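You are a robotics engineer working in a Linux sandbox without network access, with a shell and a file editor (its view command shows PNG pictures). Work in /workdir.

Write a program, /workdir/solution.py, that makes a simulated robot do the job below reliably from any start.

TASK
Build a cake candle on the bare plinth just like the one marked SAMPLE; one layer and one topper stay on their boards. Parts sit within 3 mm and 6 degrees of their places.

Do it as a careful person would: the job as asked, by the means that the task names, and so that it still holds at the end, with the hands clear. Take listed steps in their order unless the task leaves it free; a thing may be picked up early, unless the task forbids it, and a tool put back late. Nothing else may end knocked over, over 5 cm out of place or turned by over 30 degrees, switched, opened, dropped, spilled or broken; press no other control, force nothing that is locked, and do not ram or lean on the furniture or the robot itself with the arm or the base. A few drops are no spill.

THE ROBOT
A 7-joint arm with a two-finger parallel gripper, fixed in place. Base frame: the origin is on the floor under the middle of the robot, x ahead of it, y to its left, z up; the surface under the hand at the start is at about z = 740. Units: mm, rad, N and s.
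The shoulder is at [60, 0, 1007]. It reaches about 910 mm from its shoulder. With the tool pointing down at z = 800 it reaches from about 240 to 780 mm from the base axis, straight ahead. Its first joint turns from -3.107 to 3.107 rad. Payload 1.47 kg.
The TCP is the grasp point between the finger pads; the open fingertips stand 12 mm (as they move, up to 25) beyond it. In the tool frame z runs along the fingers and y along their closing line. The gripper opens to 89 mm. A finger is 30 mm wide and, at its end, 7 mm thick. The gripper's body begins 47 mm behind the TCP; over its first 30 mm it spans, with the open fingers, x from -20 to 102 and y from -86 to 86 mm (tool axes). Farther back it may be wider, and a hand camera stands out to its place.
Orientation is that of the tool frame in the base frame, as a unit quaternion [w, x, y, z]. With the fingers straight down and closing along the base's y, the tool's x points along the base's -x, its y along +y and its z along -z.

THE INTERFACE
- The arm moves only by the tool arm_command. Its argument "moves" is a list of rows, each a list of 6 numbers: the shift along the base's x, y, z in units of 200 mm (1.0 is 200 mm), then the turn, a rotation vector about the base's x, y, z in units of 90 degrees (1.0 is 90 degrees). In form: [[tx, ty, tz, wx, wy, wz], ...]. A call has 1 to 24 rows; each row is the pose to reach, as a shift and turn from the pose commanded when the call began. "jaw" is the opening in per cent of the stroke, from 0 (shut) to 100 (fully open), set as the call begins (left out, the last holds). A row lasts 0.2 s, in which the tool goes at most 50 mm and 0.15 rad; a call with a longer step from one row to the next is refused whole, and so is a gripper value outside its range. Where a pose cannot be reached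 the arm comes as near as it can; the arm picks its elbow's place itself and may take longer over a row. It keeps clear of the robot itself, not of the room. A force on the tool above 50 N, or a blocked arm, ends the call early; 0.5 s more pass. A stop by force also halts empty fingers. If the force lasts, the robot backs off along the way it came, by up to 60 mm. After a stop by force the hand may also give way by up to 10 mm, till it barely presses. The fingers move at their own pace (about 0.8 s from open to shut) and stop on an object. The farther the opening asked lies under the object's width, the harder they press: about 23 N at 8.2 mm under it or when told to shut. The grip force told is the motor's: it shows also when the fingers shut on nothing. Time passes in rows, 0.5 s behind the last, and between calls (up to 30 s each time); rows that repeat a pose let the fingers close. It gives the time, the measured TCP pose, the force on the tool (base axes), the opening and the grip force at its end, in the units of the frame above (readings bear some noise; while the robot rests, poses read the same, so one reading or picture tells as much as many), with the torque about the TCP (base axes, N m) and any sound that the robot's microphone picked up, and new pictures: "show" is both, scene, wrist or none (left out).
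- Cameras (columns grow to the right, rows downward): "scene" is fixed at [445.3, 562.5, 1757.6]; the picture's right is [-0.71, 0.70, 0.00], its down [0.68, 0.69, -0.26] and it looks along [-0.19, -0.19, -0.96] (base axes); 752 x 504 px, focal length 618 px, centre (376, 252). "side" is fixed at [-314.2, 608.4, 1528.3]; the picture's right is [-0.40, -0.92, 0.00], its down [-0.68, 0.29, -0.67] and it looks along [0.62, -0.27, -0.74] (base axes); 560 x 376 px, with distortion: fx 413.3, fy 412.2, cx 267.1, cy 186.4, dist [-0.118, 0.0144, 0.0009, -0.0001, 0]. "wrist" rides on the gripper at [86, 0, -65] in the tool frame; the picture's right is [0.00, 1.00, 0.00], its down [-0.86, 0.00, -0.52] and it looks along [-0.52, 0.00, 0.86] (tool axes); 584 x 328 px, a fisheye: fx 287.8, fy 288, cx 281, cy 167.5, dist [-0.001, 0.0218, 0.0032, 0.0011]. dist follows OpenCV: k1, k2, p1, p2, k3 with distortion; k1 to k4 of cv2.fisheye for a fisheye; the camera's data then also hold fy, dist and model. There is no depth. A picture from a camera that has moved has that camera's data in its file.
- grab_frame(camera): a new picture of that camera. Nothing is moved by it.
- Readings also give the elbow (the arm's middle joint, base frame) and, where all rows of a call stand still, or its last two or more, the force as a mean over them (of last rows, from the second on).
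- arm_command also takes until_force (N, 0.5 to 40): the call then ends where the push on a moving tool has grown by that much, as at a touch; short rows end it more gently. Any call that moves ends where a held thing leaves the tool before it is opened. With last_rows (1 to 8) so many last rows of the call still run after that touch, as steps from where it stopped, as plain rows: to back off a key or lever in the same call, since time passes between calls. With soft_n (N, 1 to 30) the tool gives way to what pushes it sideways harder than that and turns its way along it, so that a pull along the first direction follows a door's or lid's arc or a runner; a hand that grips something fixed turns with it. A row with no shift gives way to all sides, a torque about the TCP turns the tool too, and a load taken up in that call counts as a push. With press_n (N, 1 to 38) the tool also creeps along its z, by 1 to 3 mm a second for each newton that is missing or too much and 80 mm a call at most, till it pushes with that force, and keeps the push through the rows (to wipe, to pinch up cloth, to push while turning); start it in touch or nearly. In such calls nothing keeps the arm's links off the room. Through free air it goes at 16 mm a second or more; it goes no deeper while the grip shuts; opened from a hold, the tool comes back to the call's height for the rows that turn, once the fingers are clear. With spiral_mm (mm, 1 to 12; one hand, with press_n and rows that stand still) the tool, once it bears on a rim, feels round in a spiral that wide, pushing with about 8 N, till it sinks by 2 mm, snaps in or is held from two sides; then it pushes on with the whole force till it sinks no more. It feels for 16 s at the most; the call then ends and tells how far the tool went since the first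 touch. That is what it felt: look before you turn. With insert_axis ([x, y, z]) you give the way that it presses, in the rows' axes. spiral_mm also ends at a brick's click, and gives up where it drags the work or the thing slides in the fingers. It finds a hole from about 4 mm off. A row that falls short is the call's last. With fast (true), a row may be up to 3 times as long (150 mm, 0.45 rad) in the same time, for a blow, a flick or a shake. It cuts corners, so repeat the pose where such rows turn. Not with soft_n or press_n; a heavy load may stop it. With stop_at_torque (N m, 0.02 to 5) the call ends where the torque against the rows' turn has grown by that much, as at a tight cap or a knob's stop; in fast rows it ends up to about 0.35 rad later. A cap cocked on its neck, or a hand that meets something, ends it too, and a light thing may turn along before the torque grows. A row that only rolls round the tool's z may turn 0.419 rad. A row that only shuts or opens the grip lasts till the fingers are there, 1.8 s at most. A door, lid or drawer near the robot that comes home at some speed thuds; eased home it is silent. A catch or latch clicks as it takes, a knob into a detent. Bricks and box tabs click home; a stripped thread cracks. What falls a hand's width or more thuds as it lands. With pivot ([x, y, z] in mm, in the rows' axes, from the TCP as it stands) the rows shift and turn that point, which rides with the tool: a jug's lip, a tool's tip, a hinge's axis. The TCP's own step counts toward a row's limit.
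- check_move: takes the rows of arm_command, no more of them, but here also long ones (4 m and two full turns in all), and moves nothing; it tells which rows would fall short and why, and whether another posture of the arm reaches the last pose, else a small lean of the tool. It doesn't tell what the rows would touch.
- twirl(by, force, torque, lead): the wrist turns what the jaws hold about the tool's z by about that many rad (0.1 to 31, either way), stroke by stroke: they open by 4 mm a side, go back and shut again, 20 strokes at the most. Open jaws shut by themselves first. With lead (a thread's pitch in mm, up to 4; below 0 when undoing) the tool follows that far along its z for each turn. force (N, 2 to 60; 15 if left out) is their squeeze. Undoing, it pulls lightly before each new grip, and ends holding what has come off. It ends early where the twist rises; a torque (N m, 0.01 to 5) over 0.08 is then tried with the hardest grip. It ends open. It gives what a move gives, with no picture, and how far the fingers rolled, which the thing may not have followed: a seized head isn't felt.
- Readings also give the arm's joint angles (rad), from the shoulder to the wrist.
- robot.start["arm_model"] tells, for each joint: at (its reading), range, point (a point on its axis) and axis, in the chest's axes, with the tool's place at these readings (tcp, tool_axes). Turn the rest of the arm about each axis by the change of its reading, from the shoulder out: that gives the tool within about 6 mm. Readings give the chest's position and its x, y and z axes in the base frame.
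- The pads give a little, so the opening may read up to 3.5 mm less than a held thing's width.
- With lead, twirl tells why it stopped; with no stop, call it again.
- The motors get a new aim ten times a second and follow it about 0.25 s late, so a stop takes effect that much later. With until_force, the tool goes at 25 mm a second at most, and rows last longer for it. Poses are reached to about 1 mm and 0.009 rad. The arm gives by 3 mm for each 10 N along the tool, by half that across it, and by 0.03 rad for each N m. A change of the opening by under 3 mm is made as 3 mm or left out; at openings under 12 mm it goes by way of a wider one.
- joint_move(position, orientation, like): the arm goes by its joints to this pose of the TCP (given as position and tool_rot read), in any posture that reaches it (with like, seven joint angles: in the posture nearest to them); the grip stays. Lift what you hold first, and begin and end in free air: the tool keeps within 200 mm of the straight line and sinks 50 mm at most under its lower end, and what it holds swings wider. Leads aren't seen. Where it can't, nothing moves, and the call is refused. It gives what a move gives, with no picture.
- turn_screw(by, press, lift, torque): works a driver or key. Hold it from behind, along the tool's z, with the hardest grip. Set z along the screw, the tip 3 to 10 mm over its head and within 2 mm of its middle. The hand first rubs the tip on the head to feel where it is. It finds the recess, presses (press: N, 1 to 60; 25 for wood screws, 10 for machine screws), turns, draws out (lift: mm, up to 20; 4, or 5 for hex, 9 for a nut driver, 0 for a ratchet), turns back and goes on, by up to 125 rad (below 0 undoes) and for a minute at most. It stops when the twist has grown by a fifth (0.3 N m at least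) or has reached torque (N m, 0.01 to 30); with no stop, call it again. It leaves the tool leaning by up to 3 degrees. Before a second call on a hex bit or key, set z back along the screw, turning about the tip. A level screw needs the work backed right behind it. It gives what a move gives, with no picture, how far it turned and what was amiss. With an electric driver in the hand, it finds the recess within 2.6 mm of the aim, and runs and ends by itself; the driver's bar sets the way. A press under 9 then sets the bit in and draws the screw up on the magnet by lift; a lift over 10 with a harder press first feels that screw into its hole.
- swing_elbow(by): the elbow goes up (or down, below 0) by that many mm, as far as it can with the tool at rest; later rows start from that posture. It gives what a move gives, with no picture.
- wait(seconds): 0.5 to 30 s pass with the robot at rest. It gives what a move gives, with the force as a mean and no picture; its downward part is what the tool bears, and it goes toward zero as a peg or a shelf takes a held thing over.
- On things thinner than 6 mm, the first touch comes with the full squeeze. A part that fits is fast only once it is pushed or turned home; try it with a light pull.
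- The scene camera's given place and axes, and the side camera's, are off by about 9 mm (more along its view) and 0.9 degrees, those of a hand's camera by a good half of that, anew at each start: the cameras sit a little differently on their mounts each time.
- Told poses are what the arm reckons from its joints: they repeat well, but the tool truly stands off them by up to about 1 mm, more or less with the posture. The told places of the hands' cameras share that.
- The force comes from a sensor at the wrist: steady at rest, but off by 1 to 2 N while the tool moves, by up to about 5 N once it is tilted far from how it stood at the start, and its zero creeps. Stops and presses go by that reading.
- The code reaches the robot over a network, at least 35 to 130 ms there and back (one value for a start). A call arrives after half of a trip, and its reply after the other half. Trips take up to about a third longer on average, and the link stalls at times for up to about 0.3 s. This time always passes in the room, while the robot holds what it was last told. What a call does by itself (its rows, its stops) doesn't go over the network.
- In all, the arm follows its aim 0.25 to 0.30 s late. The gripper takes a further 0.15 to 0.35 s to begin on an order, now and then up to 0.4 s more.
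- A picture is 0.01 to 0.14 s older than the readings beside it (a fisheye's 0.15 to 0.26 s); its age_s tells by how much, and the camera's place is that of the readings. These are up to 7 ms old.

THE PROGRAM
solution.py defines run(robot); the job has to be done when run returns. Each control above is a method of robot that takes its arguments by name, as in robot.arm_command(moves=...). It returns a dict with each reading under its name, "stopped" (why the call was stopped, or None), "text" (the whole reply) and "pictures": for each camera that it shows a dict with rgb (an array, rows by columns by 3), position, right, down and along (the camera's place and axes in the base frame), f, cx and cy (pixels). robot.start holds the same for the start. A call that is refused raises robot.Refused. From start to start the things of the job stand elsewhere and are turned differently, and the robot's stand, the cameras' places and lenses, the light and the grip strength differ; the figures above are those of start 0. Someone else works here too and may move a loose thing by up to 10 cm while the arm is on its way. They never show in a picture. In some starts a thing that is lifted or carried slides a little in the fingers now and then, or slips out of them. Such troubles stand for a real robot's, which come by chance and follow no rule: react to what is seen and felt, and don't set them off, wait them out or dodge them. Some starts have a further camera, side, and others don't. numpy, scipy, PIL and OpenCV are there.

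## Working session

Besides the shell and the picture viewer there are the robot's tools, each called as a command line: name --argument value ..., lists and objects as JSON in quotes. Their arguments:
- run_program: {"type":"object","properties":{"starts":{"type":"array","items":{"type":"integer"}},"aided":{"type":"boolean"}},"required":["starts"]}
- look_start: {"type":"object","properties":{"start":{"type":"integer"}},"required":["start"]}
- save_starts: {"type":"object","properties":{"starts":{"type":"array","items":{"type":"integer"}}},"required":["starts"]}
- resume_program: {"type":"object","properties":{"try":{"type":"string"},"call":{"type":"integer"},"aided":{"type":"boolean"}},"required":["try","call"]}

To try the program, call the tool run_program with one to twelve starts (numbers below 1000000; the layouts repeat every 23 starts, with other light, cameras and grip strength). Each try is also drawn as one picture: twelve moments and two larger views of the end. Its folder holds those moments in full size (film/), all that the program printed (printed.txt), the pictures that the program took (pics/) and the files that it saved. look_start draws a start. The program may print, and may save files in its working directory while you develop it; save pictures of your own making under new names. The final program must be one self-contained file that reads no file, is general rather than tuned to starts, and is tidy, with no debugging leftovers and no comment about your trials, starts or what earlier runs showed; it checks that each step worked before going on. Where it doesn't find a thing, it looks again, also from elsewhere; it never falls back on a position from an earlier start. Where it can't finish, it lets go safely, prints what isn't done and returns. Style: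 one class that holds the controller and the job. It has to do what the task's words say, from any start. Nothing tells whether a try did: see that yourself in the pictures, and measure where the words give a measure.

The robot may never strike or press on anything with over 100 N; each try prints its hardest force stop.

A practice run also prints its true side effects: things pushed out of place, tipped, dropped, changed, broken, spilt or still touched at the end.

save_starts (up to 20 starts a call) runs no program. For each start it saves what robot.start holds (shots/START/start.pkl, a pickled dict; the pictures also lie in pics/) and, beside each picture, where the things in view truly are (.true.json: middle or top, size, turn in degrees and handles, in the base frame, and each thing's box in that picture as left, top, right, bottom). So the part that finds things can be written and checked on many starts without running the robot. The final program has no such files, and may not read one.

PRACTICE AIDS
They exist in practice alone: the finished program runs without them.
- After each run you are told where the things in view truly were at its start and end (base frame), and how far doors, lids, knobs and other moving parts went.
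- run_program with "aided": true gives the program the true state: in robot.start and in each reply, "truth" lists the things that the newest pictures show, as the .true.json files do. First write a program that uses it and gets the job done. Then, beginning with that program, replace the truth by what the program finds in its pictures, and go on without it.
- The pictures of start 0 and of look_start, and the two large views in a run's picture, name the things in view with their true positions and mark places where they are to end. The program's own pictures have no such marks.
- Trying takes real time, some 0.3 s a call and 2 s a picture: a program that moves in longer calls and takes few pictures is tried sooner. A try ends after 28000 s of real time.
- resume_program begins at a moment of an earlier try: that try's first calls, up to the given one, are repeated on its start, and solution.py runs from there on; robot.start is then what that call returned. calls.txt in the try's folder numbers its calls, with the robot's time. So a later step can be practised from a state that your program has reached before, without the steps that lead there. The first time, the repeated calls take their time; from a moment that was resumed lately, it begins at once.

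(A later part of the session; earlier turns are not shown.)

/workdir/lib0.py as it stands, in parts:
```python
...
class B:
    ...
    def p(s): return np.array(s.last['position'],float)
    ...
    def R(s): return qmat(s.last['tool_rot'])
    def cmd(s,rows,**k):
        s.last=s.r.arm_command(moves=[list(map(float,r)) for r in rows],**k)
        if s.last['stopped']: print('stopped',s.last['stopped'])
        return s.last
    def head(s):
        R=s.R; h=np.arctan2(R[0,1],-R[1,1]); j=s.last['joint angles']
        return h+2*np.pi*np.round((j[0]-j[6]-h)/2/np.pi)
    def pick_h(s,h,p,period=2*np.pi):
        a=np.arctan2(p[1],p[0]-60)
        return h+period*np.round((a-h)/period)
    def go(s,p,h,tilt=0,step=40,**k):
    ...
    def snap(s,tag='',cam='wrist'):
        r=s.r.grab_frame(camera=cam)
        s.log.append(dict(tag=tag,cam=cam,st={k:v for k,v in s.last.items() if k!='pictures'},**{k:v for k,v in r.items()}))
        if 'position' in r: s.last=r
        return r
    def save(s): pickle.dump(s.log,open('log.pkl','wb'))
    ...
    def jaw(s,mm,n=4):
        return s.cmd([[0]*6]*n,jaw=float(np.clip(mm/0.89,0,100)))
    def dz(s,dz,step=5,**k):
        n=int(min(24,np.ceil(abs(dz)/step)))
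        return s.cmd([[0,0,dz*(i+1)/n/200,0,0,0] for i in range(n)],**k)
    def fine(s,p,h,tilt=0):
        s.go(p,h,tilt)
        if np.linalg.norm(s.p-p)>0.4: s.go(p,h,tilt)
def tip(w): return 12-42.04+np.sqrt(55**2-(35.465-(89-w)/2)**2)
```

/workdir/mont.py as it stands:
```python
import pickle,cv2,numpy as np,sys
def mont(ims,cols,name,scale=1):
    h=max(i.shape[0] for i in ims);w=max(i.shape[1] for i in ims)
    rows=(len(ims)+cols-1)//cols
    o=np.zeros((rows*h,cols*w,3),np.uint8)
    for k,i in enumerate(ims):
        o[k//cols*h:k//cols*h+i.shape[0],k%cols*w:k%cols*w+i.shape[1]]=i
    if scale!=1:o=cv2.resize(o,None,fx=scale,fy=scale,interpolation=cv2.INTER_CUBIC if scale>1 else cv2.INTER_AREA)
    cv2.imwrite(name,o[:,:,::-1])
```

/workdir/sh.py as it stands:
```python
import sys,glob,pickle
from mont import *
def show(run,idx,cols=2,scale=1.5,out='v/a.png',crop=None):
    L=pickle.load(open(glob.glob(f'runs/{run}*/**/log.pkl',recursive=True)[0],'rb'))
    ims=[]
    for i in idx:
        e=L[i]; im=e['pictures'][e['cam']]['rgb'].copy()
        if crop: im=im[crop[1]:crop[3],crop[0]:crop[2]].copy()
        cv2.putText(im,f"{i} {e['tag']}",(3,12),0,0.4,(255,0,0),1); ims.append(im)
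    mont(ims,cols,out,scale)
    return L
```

View /workdir/runs/005_start3/film.png

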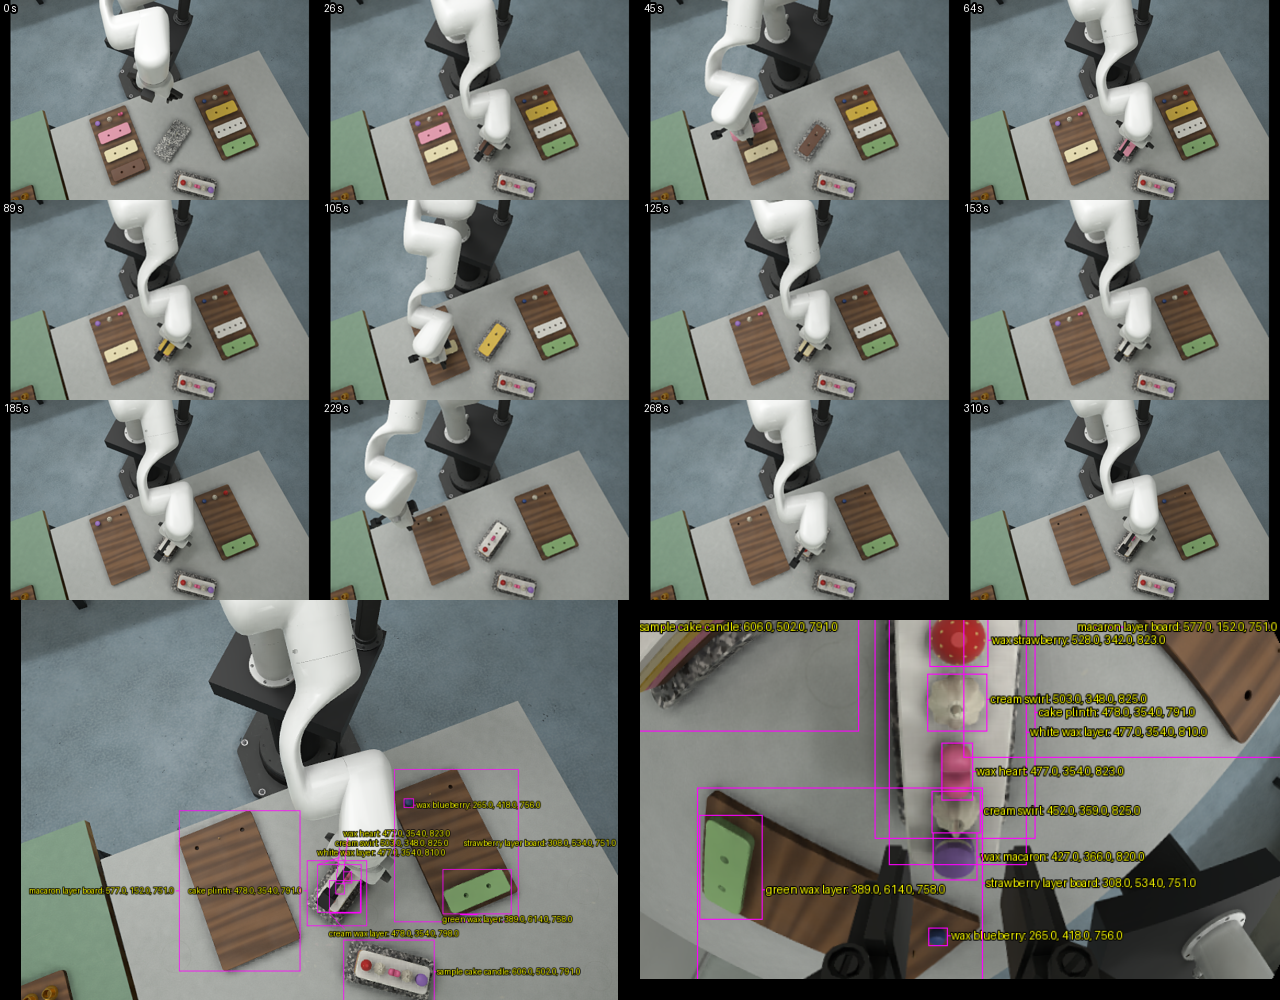

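```bash
cd /workdir; python3 -c "
from sh import *
L=show('005',[0,1,2,3,5,6,8,38,39,40,41,42],4,1.0,crop=(120,0,450,328));print([(i,e['tag']) for i,e in enumerate(L)])
show('005',[4,7],2,1.5,out='v/b.png')"
```

```text
[(0, 'brown wax layer above'), (1, 'brown wax layer grip'), (2, 'brown wax layer lifted'), (3, 'brown wax layer over'), (4, 'side'), (5, 'brown wax layer threaded'), (6, 'brown wax layer down'), (7, 'side'), (8, 'brown wax layer after'), (9, 'truth'), (10, 'pink wax layer above'), (11, 'pink wax layer grip'), (12, 'pink wax layer lifted'), (13, 'pink wax layer over'), (14, 'pink wax layer threaded'), (15, 'pink wax layer down'), (16, 'pink wax layer after'), (17, 'truth'), (18, 'yellow wax layer above'), (19, 'yellow wax layer grip'), (20, 'yellow wax layer lifted'), (21, 'yellow wax layer over'), (22, 'yellow wax layer threaded'), (23, 'yellow wax layer down'), (24, 'yellow wax layer after'), (25, 'truth'), (26, 'cream wax layer above'), (27, 'cream wax layer grip'), (28, 'cream wax layer lifted'), (29, 'cream wax layer over'), (30, 'cream wax layer threaded'), (31, 'cream wax layer down'), (32, 'cream wax layer after'), (33, 'truth'), (34, 'white wax layer above'), (35, 'white wax layer grip'), (36, 'white wax layer lifted'), (37, 'white wax layer over'), (38, 'white wax layer threaded'), (39, 'white wax layer down'), (40, 'white wax layer after'), (41, 'truth'), (42, 'wax heart above'), (43, 'wax heart grip'), (44, 'wax heart lifted'), (45, 'wax heart over'), (46, 'wax heart down'), (47, 'wax heart after'), (48, 'truth'), (49, 'wax strawberry above'), (50, 'wax strawberry grip'), (51, 'wax strawberry lifted'), (52, 'wax strawberry over'), (53, 'wax strawberry down'), (54, 'wax strawberry after'), (55, 'truth'), (56, 'wax macaron above'), (57, 'wax macaron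 grip'), (58, 'wax macaron lifted'), (59, 'wax macaron over'), (60, 'wax macaron down'), (61, 'wax macaron after'), (62, 'truth'), (63, 'cream swirl above'), (64, 'cream swirl grip'), (65, 'cream swirl lifted'), (66, 'cream swirl over'), (67, 'cream swirl down'), (68, 'cream swirl after'), (69, 'truth'), (70, 'cream swirl above'), (71, 'cream swirl grip'), (72, 'cream swirl lifted'), (73, 'cream swirl over'), (74, 'cream swirl down'), (75, 'cream swirl after'), (76, 'truth')]
```

View /workdir/v/a.png

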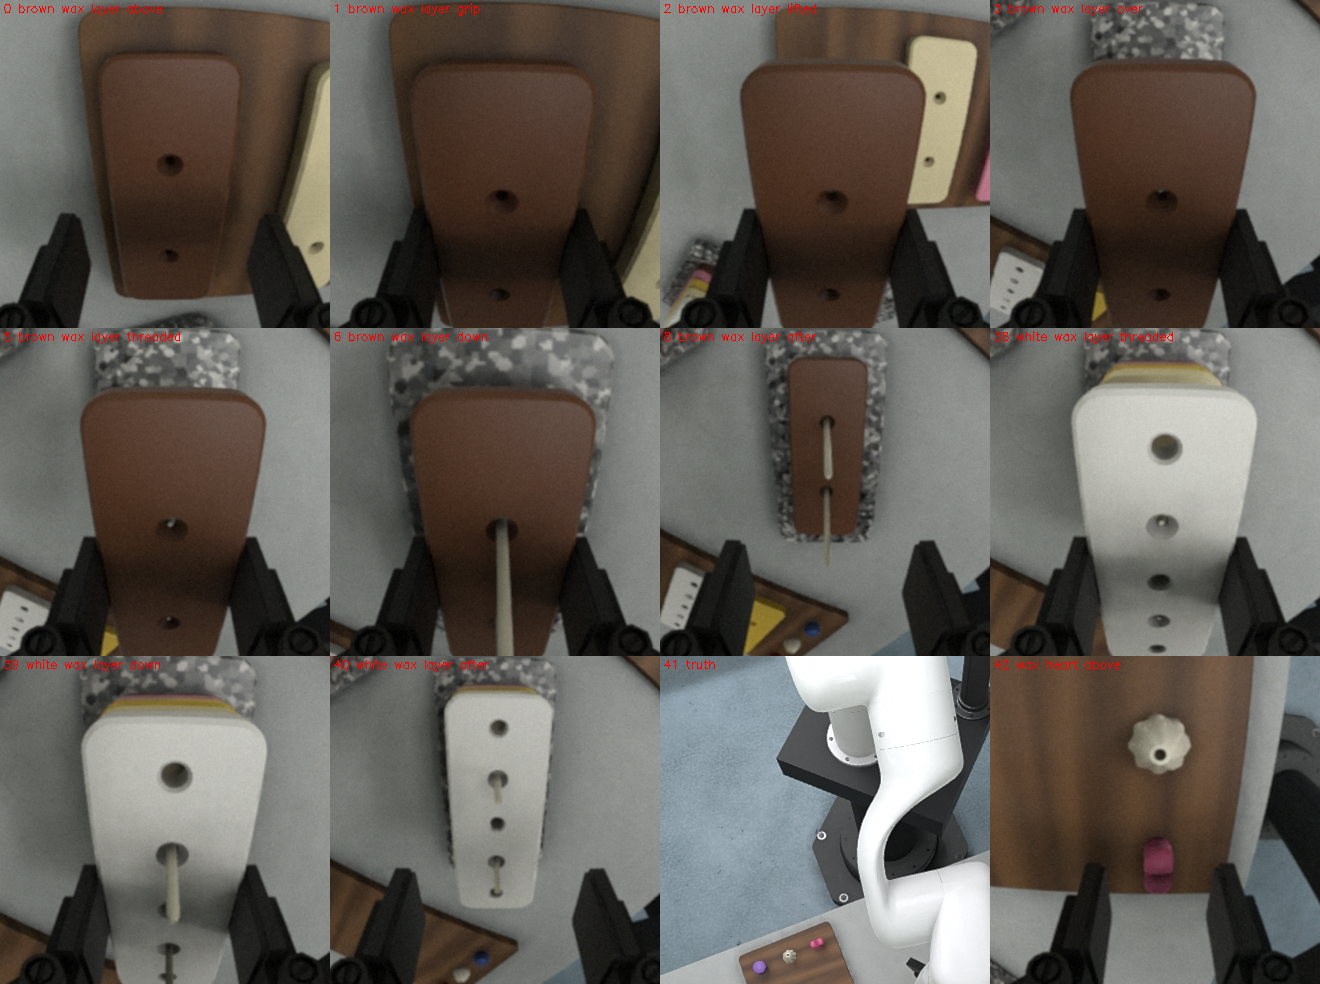

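View /workdir/v/b.png

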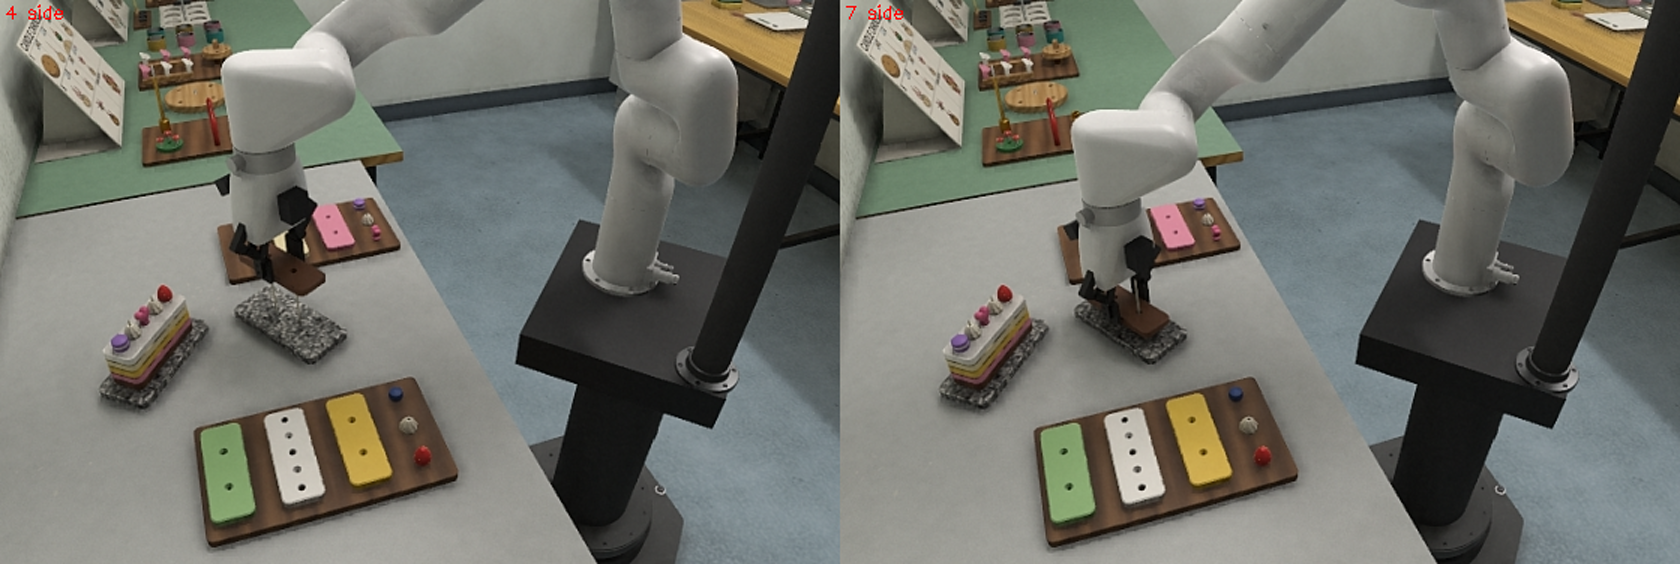

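```bash
cd /workdir; cat lib0.py > solution.py; cat >> solution.py <<'E'
def run(robot):
    b=B(robot)
    T={t['name']:t for t in robot.start['truth']}
    pl=T['cake plinth']; pc=np.array(pl['centre']); ph=b.pick_h(np.radians(pl['yaw']),pc,np.pi)
    u=np.array([np.cos(ph),np.sin(ph),0])
    b.go([pc[0],pc[1],900],ph,jaw=56)
    # wicks at tool x = +-26 - off
    for off in [0,-4,4,-48,-52,-56,-60,-66,48,52,56,60,66]:
        q=pc+u*off
        b.go([b.p[0],b.p[1],880],ph)
        b.go([q[0],q[1],880],ph)
        b.fine([q[0],q[1],805],ph)
        b.dz(-24,1,until_force=3); 
        print('wick x',26-off,-26-off,'depth',round(843-b.p[2],1),b.last['contact_force'],b.last['moment'],bool(b.last['stopped']))
    b.go([b.p[0],b.p[1],900],ph)
    b.save()
E
```

```text
(no output)
```

run_program --starts '[3]' --aided true

```text
start 3: the program ran to its end; ended at 139 s after 65 calls; force stops 0; side effects: none; picture: runs/006_start3/film.png
truly, at the start (base frame, mm): cake plinth middle [477.0, 354.0, 791.0], turned -13.0 degrees; brown wax layer middle [657.0, 234.0, 758.0], turned -44.0 degrees; pink wax layer middle [545.0, 119.0, 758.0], turned -44.0 degrees; yellow wax layer middle [275.0, 501.0, 758.0], turned -45.0 degrees; cream wax layer middle [601.0, 176.0, 758.0], turned -44.0 degrees; white wax layer middle [332.0, 558.0, 758.0], turned -45.0 degrees; cream swirl middle [229.0, 455.0, 761.0], turned -45.0 degrees; cream swirl middle [500.0, 71.0, 761.0], turned -44.0 degrees; wax macaron middle [537.0, 35.0, 756.0], turned -44.0 degrees; wax heart middle [462.0, 107.0, 759.0], turned -44.0 degrees; wax strawberry middle [192.0, 491.0, 759.0], turned -45.0 degrees; wax blueberry middle [265.0, 418.0, 756.0], turned -45.0 degrees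; macaron layer board middle [577.0, 152.0, 751.0], turned -44.0 degrees; strawberry layer board middle [308.0, 534.0, 751.0], turned -45.0 degrees; sample cake candle middle [606.0, 502.0, 791.0], turned -81.0 degrees
truly, at the end (base frame, mm): cake plinth middle [477.0, 354.0, 791.0], turned -13.0 degrees; brown wax layer middle [657.0, 234.0, 758.0], turned -44.0 degrees; pink wax layer middle [545.0, 119.0, 758.0], turned -44.0 degrees; yellow wax layer middle [275.0, 501.0, 758.0], turned -45.0 degrees; cream wax layer middle [601.0, 176.0, 758.0], turned -44.0 degrees; white wax layer middle [332.0, 558.0, 758.0], turned -45.0 degrees; cream swirl middle [229.0, 455.0, 761.0], turned -45.0 degrees; cream swirl middle [500.0, 71.0, 761.0], turned -44.0 degrees; wax macaron middle [537.0, 35.0, 756.0], turned -44.0 degrees; wax heart middle [462.0, 107.0, 759.0], turned -44.0 degrees; wax strawberry middle [192.0, 491.0, 759.0], turned -45.0 degrees; sample cake candle middle [606.0, 502.0, 791.0], turned -81.0 degrees; macaron layer board middle [577.0, 152.0, 751.0], turned -44.0 degrees; wax blueberry middle [265.0, 418.0, 756.0], turned -45.0 degrees; strawberry layer board middle [308.0, 534.0, 751.0], turned -45.0 degrees; green wax layer middle [389.0, 614.0, 758.0], turned -45.0 degrees
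stopped stopped in row 12: the force on the tool changed by as much as was asked; the commanded pose now lies on the row's line, as far along as the tool got
wick x 26 -26 depth 46.5 [0.0, -0.1, -0.1] [0.01, 0.01, 0.01] True
stopped stopped in row 21: the force on the tool changed by as much as was asked; the commanded pose now lies on the row's line, as far along as the tool got
wick x 30 -22 depth 57.5 [-0.1, -0.3, 0.0] [0.03, -0.05, 0.01] True
stopped stopped in row 11: the force on the tool changed by as much as was asked; the commanded pose now lies on the row's line, as far along as the tool got
wick x 22 -30 depth 46.7 [-0.2, -0.1, -0.1] [-0.01, -0.03, 0.01] True
stopped stopped in row 11: the force on the tool changed by as much as was asked; the commanded pose now lies on the row's line, as far along as the tool got
wick x 74 22 depth 46.3 [-0.6, -0.9, 0.3] [0.07, -0.04, 0.0] True
stopped stopped in row 12: the force on the tool changed by as much as was asked; the commanded pose now lies on the row's line, as far along as the tool got
wick x 78 26 depth 46.8 [-1.0, -1.0, 0.6] [0.07, -0.09, 0.0] True
wick x 82 30 depth 62.3 [-0.6, 0.3, -0.1] [-0.05, -0.08, 0.01] False
wick x 86 34 depth 62.0 [-0.3, -0.3, -0.1] [0.04, -0.04, 0.02] False
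wick x 92 40 depth 61.5 [-0.2, -0.2, -0.4] [0.02, -0.03, 0.02] False
wick x -22 -74 depth 60.6 [0.8, -0.5, 0.5] [0.08, 0.04, 0.01] False
wick x -26 -78 depth 61.8 [-0.2, -0.5, -0.3] [0.08, -0.02, 0.03] False
wick x -30 -82 depth 61.8 [-0.2, -0.4, -0.4] [0.06, -0.04, 0.02] False
wick x -34 -86 depth 62.4 [-0.6, -0.7, -0.1] [0.1, -0.09, 0.02] False
wick x -40 -92 depth 61.9 [-0.4, -0.6, -0.3] [0.09, -0.05, 0.01] False
```

```bash
cd /workdir; grep wick $(ls -d runs/* | tail -1)/printed.txt
```

```text
wick x 26 -26 depth 46.5 [0.0, -0.1, -0.1] [0.01, 0.01, 0.01] True
wick x 30 -22 depth 57.5 [-0.1, -0.3, 0.0] [0.03, -0.05, 0.01] True
wick x 22 -30 depth 46.7 [-0.2, -0.1, -0.1] [-0.01, -0.03, 0.01] True
wick x 74 22 depth 46.3 [-0.6, -0.9, 0.3] [0.07, -0.04, 0.0] True
wick x 78 26 depth 46.8 [-1.0, -1.0, 0.6] [0.07, -0.09, 0.0] True
wick x 82 30 depth 62.3 [-0.6, 0.3, -0.1] [-0.05, -0.08, 0.01] False
wick x 86 34 depth 62.0 [-0.3, -0.3, -0.1] [0.04, -0.04, 0.02] False
wick x 92 40 depth 61.5 [-0.2, -0.2, -0.4] [0.02, -0.03, 0.02] False
wick x -22 -74 depth 60.6 [0.8, -0.5, 0.5] [0.08, 0.04, 0.01] False
wick x -26 -78 depth 61.8 [-0.2, -0.5, -0.3] [0.08, -0.02, 0.03] False
wick x -30 -82 depth 61.8 [-0.2, -0.4, -0.4] [0.06, -0.04, 0.02] False
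wick x -34 -86 depth 62.4 [-0.6, -0.7, -0.1] [0.1, -0.09, 0.02] False
wick x -40 -92 depth 61.9 [-0.4, -0.6, -0.3] [0.09, -0.05, 0.01] False
```

```bash
cd /workdir; cat lib0.py > solution.py; cat >> solution.py <<'E'
def run(robot):
    b=B(robot)
    K={}
    def upd(r):
        for t in r.get('truth',[]):
            n=t['name']
            if n=='cream swirl':
                if 'sw0' not in K: n='sw0'
                elif 'sw1' not in K and np.linalg.norm(np.subtract(K['sw0']['centre'],t['centre']))>200: n='sw1'
                else: n=min([k for k in ('sw0','sw1') if k in K],key=lambda k:np.linalg.norm(np.subtract(K[k]['centre'],t['centre'])))
            if n in K and n!=held[0] and np.linalg.norm(np.subtract(K[n]['centre'],t['centre']))>3: print('!! MOVED',n,b.last['time'],K[n]['centre'],K[n]['yaw'],'->',t['centre'],t['yaw'],t['tilt'])
            K[n]=t
    held=[None]
    upd(robot.start)
    def see(tag): upd(b.snap(tag))
    def inhand(n,tag):
        r=b.snap(tag); c=[t for t in r['truth'] if t['name']==K[n]['name']]
        if not c: print('!! not seen',n); return None
        t=min(c,key=lambda t:np.linalg.norm(np.array(t['centre'])-b.p)); 
        d=b.R.T@(np.array(t['centre'])-b.p)
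        print('  ',n,tag,np.round(d,1),'yaw',round((t['yaw']-np.degrees(b.head())+90)%180-90),'tilt',t['tilt'],'w',b.last['gripper_width'])
        return d
    items=[(n+' wax layer',0,50,754,756+12*i) for i,n in enumerate(['brown','pink','yellow','cream','white'])]
    items+=[('sw0',26,22,753.5,816),('sw1',-26,22,753.5,816),('wax heart',0,13,757,816),('wax strawberry',52,21,755,816),('wax macaron',-52,22,755,816)]
    for n,off,w,zt,ze in items:
        for k in range(3):
            t=K[n]; c=np.array(t['centre']); h=b.pick_h(np.radians(t['yaw']),c,np.pi)
            b.go([c[0],c[1],895],h,jaw=(w+16)/0.89)
            b.go([c[0],c[1],815],h); see(n+' above')
            if np.linalg.norm(np.array(K[n]['centre'])-c)<2: break
        z0=t['foot_top_z'][0]+(9 if 'layer' not in n and 'sw' not in n else 0)
        zg=zt-752+z0+tip(w)
        b.go([c[0],c[1],zg],h); b.jaw(0,4); held[0]=n
        b.go([c[0],c[1],895],h); 
        if b.last['stopped']: print(b.last['text'])
        d=inhand(n,'lifted')
        pl=K['cake plinth']; pc=np.array(pl['centre']); ph=b.pick_h(np.radians(pl['yaw']),pc,np.pi)
        u=np.array([np.cos(ph),np.sin(ph),0]); q=pc+u*off
        if b.last['gripper_width']>5:
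            b.go([q[0],q[1],895],ph)
            if b.last['stopped']: print(b.last['text'])
            d=inhand(n,'over')
        if b.last['gripper_width']<5 or d is None or np.hypot(*d[:2])>20:
            print('!! LOST',n); print(b.last['text']); b.cmd([[0]*6]*3); upd(b.snap('lost',cam='scene')); print(K[n]); held[0]=None;continue
        if abs(d[0])>1.5: q=q-u*d[0]
        b.fine([q[0],q[1],zg-z0+(848 if 'wax' not in n[:3] else 830)],ph)
        b.dz(max(797,zg-z0+ze-3)-b.p[2],4,until_force=6)
        d=inhand(n,'down')
        b.jaw(w+12,3); b.go([b.p[0],b.p[1],895],ph)
        r=b.snap('after'); 
        for t in r['truth']:
            if t['name']==K[n]['name'] and np.hypot(*(np.array(t['centre'])-q)[:2])<20: K[n]=t
        held[0]=None; upd(r)
    b.save()
E
```

```text
(no output)
```

run_program --starts '[0,1,2,4,5,6,7,8,9,10,17,21]' --aided true

```text
start 0: the program ran to its end; ended at 216 s after 155 calls; force stops 0; side effects: none; picture: runs/007_start0/film.png
truly, at the start (base frame, mm): cake plinth middle [406.0, 480.0, 791.0], turned -131.0 degrees; brown wax layer middle [548.0, 394.0, 758.0], turned -36.0 degrees; pink wax layer middle [455.0, 264.0, 758.0], turned -36.0 degrees; yellow wax layer middle [150.0, 637.0, 758.0], turned -57.0 degrees; cream wax layer middle [502.0, 329.0, 758.0], turned -36.0 degrees; white wax layer middle [217.0, 681.0, 758.0], turned -57.0 degrees; cream swirl middle [95.0, 600.0, 761.0], turned -57.0 degrees; cream swirl middle [417.0, 210.0, 761.0], turned -36.0 degrees; wax macaron middle [459.0, 180.0, 756.0], turned -36.0 degrees; wax heart middle [374.0, 240.0, 759.0], turned -36.0 degrees; wax strawberry middle [66.0, 644.0, 759.0], turned -57.0 degrees; wax blueberry middle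 [123.0, 557.0, 756.0], turned -57.0 degrees; macaron layer board middle [482.0, 301.0, 751.0], turned -36.0 degrees; strawberry layer board middle [188.0, 662.0, 751.0], turned -57.0 degrees; sample cake candle middle [500.0, 621.0, 791.0], turned -53.0 degrees
truly, at the end (base frame, mm): cake plinth middle [406.0, 480.0, 791.0], turned -131.0 degrees; brown wax layer middle [407.0, 481.0, 762.0], turned 48.0 degrees; pink wax layer middle [407.0, 480.0, 774.0], turned 49.0 degrees; yellow wax layer middle [407.0, 481.0, 786.0], turned -131.0 degrees; cream wax layer middle [407.0, 481.0, 798.0], turned 49.0 degrees; white wax layer middle [406.0, 480.0, 810.0], turned -132.0 degrees; cream swirl middle [424.0, 500.0, 825.0], turned -129.0 degrees; cream swirl middle [410.0, 248.0, 761.0], turned 35.0 degrees; wax macaron middle [372.0, 441.0, 820.0], turned 50.0 degrees; wax heart middle [406.0, 480.0, 823.0], turned 49.0 degrees; wax strawberry middle [441.0, 519.0, 823.0], turned -124.0 degrees; macaron layer board middle [481.0, 300.0, 751.0], turned -36.0 degrees; sample cake candle middle [500.0, 621.0, 791.0], turned -53.0 degrees; wax blueberry middle [124.0, 556.0, 756.0], turned -56.0 degrees; strawberry layer board middle [188.0, 661.0, 751.0], turned -56.0 degrees; green wax layer middle [283.0, 724.0, 758.0], turned -56.0 degrees
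 wax layer down [-0.9  0.1 18.8] yaw 0 tilt 0 w 50.0
   white wax layer lifted [-0.2 -0.1 19. ] yaw -1 tilt 0 w 50.0
   white wax layer over [-0.1  0.2 18.7] yaw 0 tilt 0 w 50.0
   white wax layer down [ 0.  -0.  18.6] yaw 0 tilt 0 w 50.0
   sw0 lifted [ 0.2  0.2 17.2] yaw 0 tilt 0 w 21.9
   sw0 over [ 0.7 -0.1 17.6] yaw 1 tilt 0 w 21.9
   sw0 down [ 0.5  0.  17. ] yaw 1 tilt 0 w 21.9
   sw1 lifted [ 0.4  0.6 17.5] yaw 1 tilt 0 w 21.9
stopped stopped in row 4: the held thing left the tool; the commanded pose is now the measured one
time: 151.6
position: [408.5, 287.3, 894.6]
tool_rot: [0.003, 0.996, -0.086, 0.001]
contact_force: [0.5, -0.4, 0.0]
moment: [0.06, 0.06, 0.01]
gripper_width: 0.0
grasp_force: 18.3
joint angles: [0.819, 0.031, -0.127, 2.224, 0.0, 0.888, 0.864]
elbow: [106.9, 40.0, 1298.0]
joints allow a turn about the tool's z of: [2.094, -3.84]
chest position: [0.2, -0.1, 1007.0]
chest axes: [[1.0, 0.0, -0.0001], [0.0, 1.0, 0.0], [0.0001, 0.0, 1.0]]
heard: thud
stopped in row 4: the held thing left the tool; the commanded pose is now the measured one
   sw1 over [  8.7  36.5 133.8] yaw 45 tilt 0 w 0.0
!! LOST sw1
time: 151.6
position: [408.5, 287.3, 894.6]
tool_rot: [0.003, 0.996, -0.086, 0.001]
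contact_force: [0.5, -0.4, 0.0]
moment: [0.06, 0.06, 0.01]
gripper_width: 0.0
grasp_force: 18.3
joint angles: [0.819, 0.031, -0.127, 2.224, 0.0, 0.888, 0.864]
elbow: [106.9, 40.0, 1298.0]
joints allow a turn about the tool's z of: [2.094, -3.84]
chest position: [0.2, -0.1, 1007.0]
chest axes: [[1.0, 0.0, -0.0001], [0.0, 1.0, 0.0], [0.0001, 0.0, 1.0]]
heard: thud
stopped in row 4: the held thing left the tool; the commanded pose is now the measured one
{'name': 'cream swirl', 'centre': [411.0, 249.0, 761.0], 'size': [22.0, 22.0, 18.0], 'yaw': 35.0, 'tilt': 0, 'foot_top_z': [752.0, 770.0]}
   wax heart lifted [ 0.8 -0.2 21.8] yaw 1 tilt 1 w 11.9
   wax heart over [ 0.2 -0.5 25. ] yaw 0 tilt 0 w 11.9
stopped stopped in row 5: the force on the tool changed by as much as was asked; the commanded pose now lies on the row's line, as far along as the tool got
   wax heart down [-0.3  0.5 24.7] yaw 0 tilt 1 w 11.9
   wax strawberry lifted [ 0.9 -0.2 20.1] yaw 0 tilt 1 w 21.3
   wax strawberry over [ 0.6  0.3 19.7] yaw 7 tilt 1 w 20.8
   wax strawberry down [ 0.7  0.3 19.8] yaw 7 tilt 1 w 20.8
   wax macaron lifted [ 0.4 -0.  23.7] yaw 1 tilt 2 w 21.9
   wax macaron over [ 0.   0.6 23.5] yaw 1 tilt 1 w 21.9
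   wax macaron down [ 0.3 -0.4 23.8] yaw 1 tilt 1 w 21.9

start 1: the program ran to its end; ended at 203 s after 152 calls; force stops 0; side effects: none; picture: runs/007_start1/film.png
truly, at the start (base frame, mm): cake plinth middle [453.0, 558.0, 791.0], turned -151.0 degrees; brown wax layer middle [622.0, 425.0, 758.0], turned -40.0 degrees; pink wax layer middle [519.0, 303.0, 758.0], turned -40.0 degrees; yellow wax layer middle [232.0, 658.0, 758.0], turned -50.0 degrees; cream wax layer middle [571.0, 364.0, 758.0], turned -40.0 degrees; white wax layer middle [293.0, 710.0, 758.0], turned -50.0 degrees; cream swirl middle [181.0, 616.0, 761.0], turned -50.0 degrees; cream swirl middle [477.0, 252.0, 761.0], turned -40.0 degrees; wax macaron middle [516.0, 219.0, 756.0], turned -40.0 degrees; wax heart middle [437.0, 286.0, 759.0], turned -40.0 degrees; wax strawberry middle [148.0, 656.0, 759.0], turned -50.0 degrees; wax blueberry middle [215.0, 576.0, 756.0], turned -50.0 degrees; strawberry layer board middle [267.0, 688.0, 751.0], turned -50.0 degrees
truly, at the end (base frame, mm): cake plinth middle [453.0, 558.0, 791.0], turned -151.0 degrees; brown wax layer middle [453.0, 558.0, 762.0], turned 29.0 degrees; pink wax layer middle [453.0, 558.0, 774.0], turned 29.0 degrees; yellow wax layer middle [453.0, 558.0, 786.0], turned -151.0 degrees; cream wax layer middle [453.0, 558.0, 798.0], turned 29.0 degrees; white wax layer middle [293.0, 709.0, 758.0], turned -50.0 degrees; cream swirl middle [475.0, 571.0, 813.0], turned -150.0 degrees; cream swirl middle [430.0, 546.0, 813.0], turned 30.0 degrees; wax macaron middle [408.0, 533.0, 817.0], turned 29.0 degrees; wax heart middle [516.0, 512.0, 746.0], turned -159.0 degrees; wax strawberry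 middle [432.0, 639.0, 751.0], turned -151.0 degrees; wax blueberry middle [215.0, 575.0, 756.0], turned -50.0 degrees; strawberry layer board middle [267.0, 687.0, 751.0], turned -50.0 degrees; sample cake candle middle [597.0, 674.0, 791.0], turned -65.0 degrees; green wax layer middle [354.0, 761.0, 758.0], turned -50.0 degrees; macaron layer board middle [549.0, 338.0, 751.0], turned -40.0 degrees
8.6] yaw 0 tilt 1 w 49.9
   yellow wax layer lifted [ 0.5 -0.5 18.7] yaw 0 tilt 0 w 49.9
   yellow wax layer over [ 0.5 -0.  19. ] yaw 0 tilt 0 w 49.9
stopped stopped in row 18: the force on the tool changed by as much as was asked; the commanded pose now lies on the row's line, as far along as the tool got
   yellow wax layer down [ 1.1 -0.1 19.1] yaw 0 tilt 0 w 49.9
   cream wax layer lifted [-0.9 -0.1 19.1] yaw 0 tilt 0 w 49.9
   cream wax layer over [-0.1 -0.8 18.9] yaw 0 tilt 0 w 49.9
   cream wax layer down [-0.1  0.4 18.7] yaw 0 tilt 0 w 49.9
   white wax layer lifted [ 50.6 -25.2  96.1] yaw 25 tilt 0 w 0.0
!! LOST white wax layer
time: 103.1
position: [330.3, 667.1, 853.9]
tool_rot: [-0.001, 0.607, 0.794, 0.004]
contact_force: [0.3, 0.3, 0.0]
moment: [-0.05, 0.04, 0.0]
gripper_width: 0.0
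grasp_force: 18.7
joint angles: [1.187, 1.211, -0.002, 0.471, 0.002, 1.45, -0.649]
elbow: [169.9, 270.8, 1061.0]
out of reach, approached as far as the arm can: row 1 (row 1: the arm is stretched; short by 16.0 mm and 0.087 rad)
joints allow a turn about the tool's z of: [3.84, -2.443]
chest position: [-0.1, 0.1, 1007.1]
chest axes: [[1.0, 0.0, 0.0], [0.0, 1.0, 0.0], [0.0, 0.0, 1.0]]
{'name': 'white wax layer', 'centre': [293.0, 710.0, 758.0], 'size': [136.0, 50.0, 12.0], 'yaw': -50.0, 'tilt': 0, 'foot_top_z': [752.0, 764.0]}
   sw0 lifted [-1.1 -0.  17.2] yaw 0 tilt 0 w 22.1
   sw0 over [-0.6  0.2 17.6] yaw 0 tilt 0 w 22.1
   sw0 down [-0.7 -0.7 17.1] yaw 0 tilt 0 w 22.1
   sw1 lifted [-0.7 -0.6 17.6] yaw -1 tilt 1 w 22.1
   sw1 over [-0.9 -0.2 17.4] yaw 0 tilt 1 w 22.1
   sw1 down [-0.7  0.  16.9] yaw 0 tilt 1 w 22.1
   wax heart lifted [ 0.1  0.1 22.6] yaw 0 tilt 1 w 12.0
   wax heart over [-0.5 -0.3 23.3] yaw 0 tilt 1 w 12.0
   wax heart down [-0.5  0.1 22.8] yaw 0 tilt 1 w 12.0
   wax strawberry lifted [ 0.1  0.1 20.4] yaw 0 tilt 0 w 21.2
   wax strawberry over [-0.6  0.2 20.5] yaw 0 tilt 0 w 21.2
stopped stopped in row 9: the force on the tool changed by as much as was asked; the commanded pose now lies on the row's line, as far along as the tool got
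   wax strawberry down [ 0.3 -0.4 20.5] yaw 0 tilt 0 w 21.2
!! MOVED wax heart 184.0 [453.0, 558.0, 819.0] 29.0 -> [516.0, 512.0, 746.0] -159.0 92
!! MOVED wax strawberry 184.0 [148.0, 655.0, 759.0] -50.0 -> [432.0, 639.0, 751.0] -150.0 100
   wax macaron lifted [ 0.6  0.3 23.5] yaw -1 tilt 0 w 22.1
   wax macaron over [ 0.8 -0.2 22.9] yaw -1 tilt 1 w 22.1
   wax macaron down [ 0.7  0.  22.5] yaw 0 tilt 0 w 22.1

start 2: the program ran to its end; ended at 246 s after 170 calls; force stops 0; side effects: none; picture: runs/007_start2/film.png
truly, at the start (base frame, mm): cake plinth middle [390.0, 507.0, 791.0], turned -55.0 degrees; brown wax layer middle [616.0, 313.0, 758.0], turned -47.0 degrees; pink wax layer middle [498.0, 204.0, 758.0], turned -47.0 degrees; yellow wax layer middle [149.0, 616.0, 758.0], turned -23.0 degrees; cream wax layer middle [557.0, 258.0, 758.0], turned -47.0 degrees; white wax layer middle [181.0, 690.0, 758.0], turned -23.0 degrees; cream swirl middle [123.0, 556.0, 761.0], turned -23.0 degrees; cream swirl middle [450.0, 160.0, 761.0], turned -47.0 degrees; wax macaron middle [485.0, 121.0, 756.0], turned -47.0 degrees; wax heart middle [414.0, 198.0, 759.0], turned -47.0 degrees; wax strawberry middle [75.0, 576.0, 759.0], turned -23.0 degrees; wax blueberry middle [171.0, 535.0, 756.0], turned -23.0 degrees; macaron layer board middle [532.0, 235.0, 751.0], turned -47.0 degrees; strawberry layer board middle [167.0, 659.0, 751.0], turned -23.0 degrees; sample cake candle middle [540.0, 564.0, 791.0], turned -20.0 degrees
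truly, at the end (base frame, mm): cake plinth middle [390.0, 507.0, 791.0], turned -55.0 degrees; brown wax layer middle [390.0, 507.0, 762.0], turned 125.0 degrees; pink wax layer middle [390.0, 507.0, 774.0], turned 125.0 degrees; yellow wax layer middle [390.0, 507.0, 786.0], turned -55.0 degrees; cream wax layer middle [390.0, 507.0, 798.0], turned 125.0 degrees; white wax layer middle [390.0, 507.0, 810.0], turned -55.0 degrees; cream swirl middle [375.0, 528.0, 825.0], turned -55.0 degrees; cream swirl middle [405.0, 485.0, 825.0], turned 125.0 degrees; wax macaron middle [420.0, 464.0, 820.0], turned 125.0 degrees; wax heart middle [390.0, 507.0, 823.0], turned 125.0 degrees; wax strawberry middle [361.0, 549.0, 823.0], turned -55.0 degrees; sample cake candle middle [540.0, 564.0, 791.0], turned -20.0 degrees; wax blueberry middle [171.0, 535.0, 756.0], turned -23.0 degrees; macaron layer board middle [532.0, 235.0, 751.0], turned -47.0 degrees; strawberry layer board middle [167.0, 658.0, 751.0], turned -23.0 degrees; green wax layer middle [212.0, 763.0, 758.0], turned -23.0 degrees
0.  19.4] yaw 0 tilt 0 w 50.0
   pink wax layer lifted [-0.4  0.3 19.1] yaw -1 tilt 0 w 50.0
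   pink wax layer over [-1.   0.2 18.7] yaw 0 tilt 0 w 50.0
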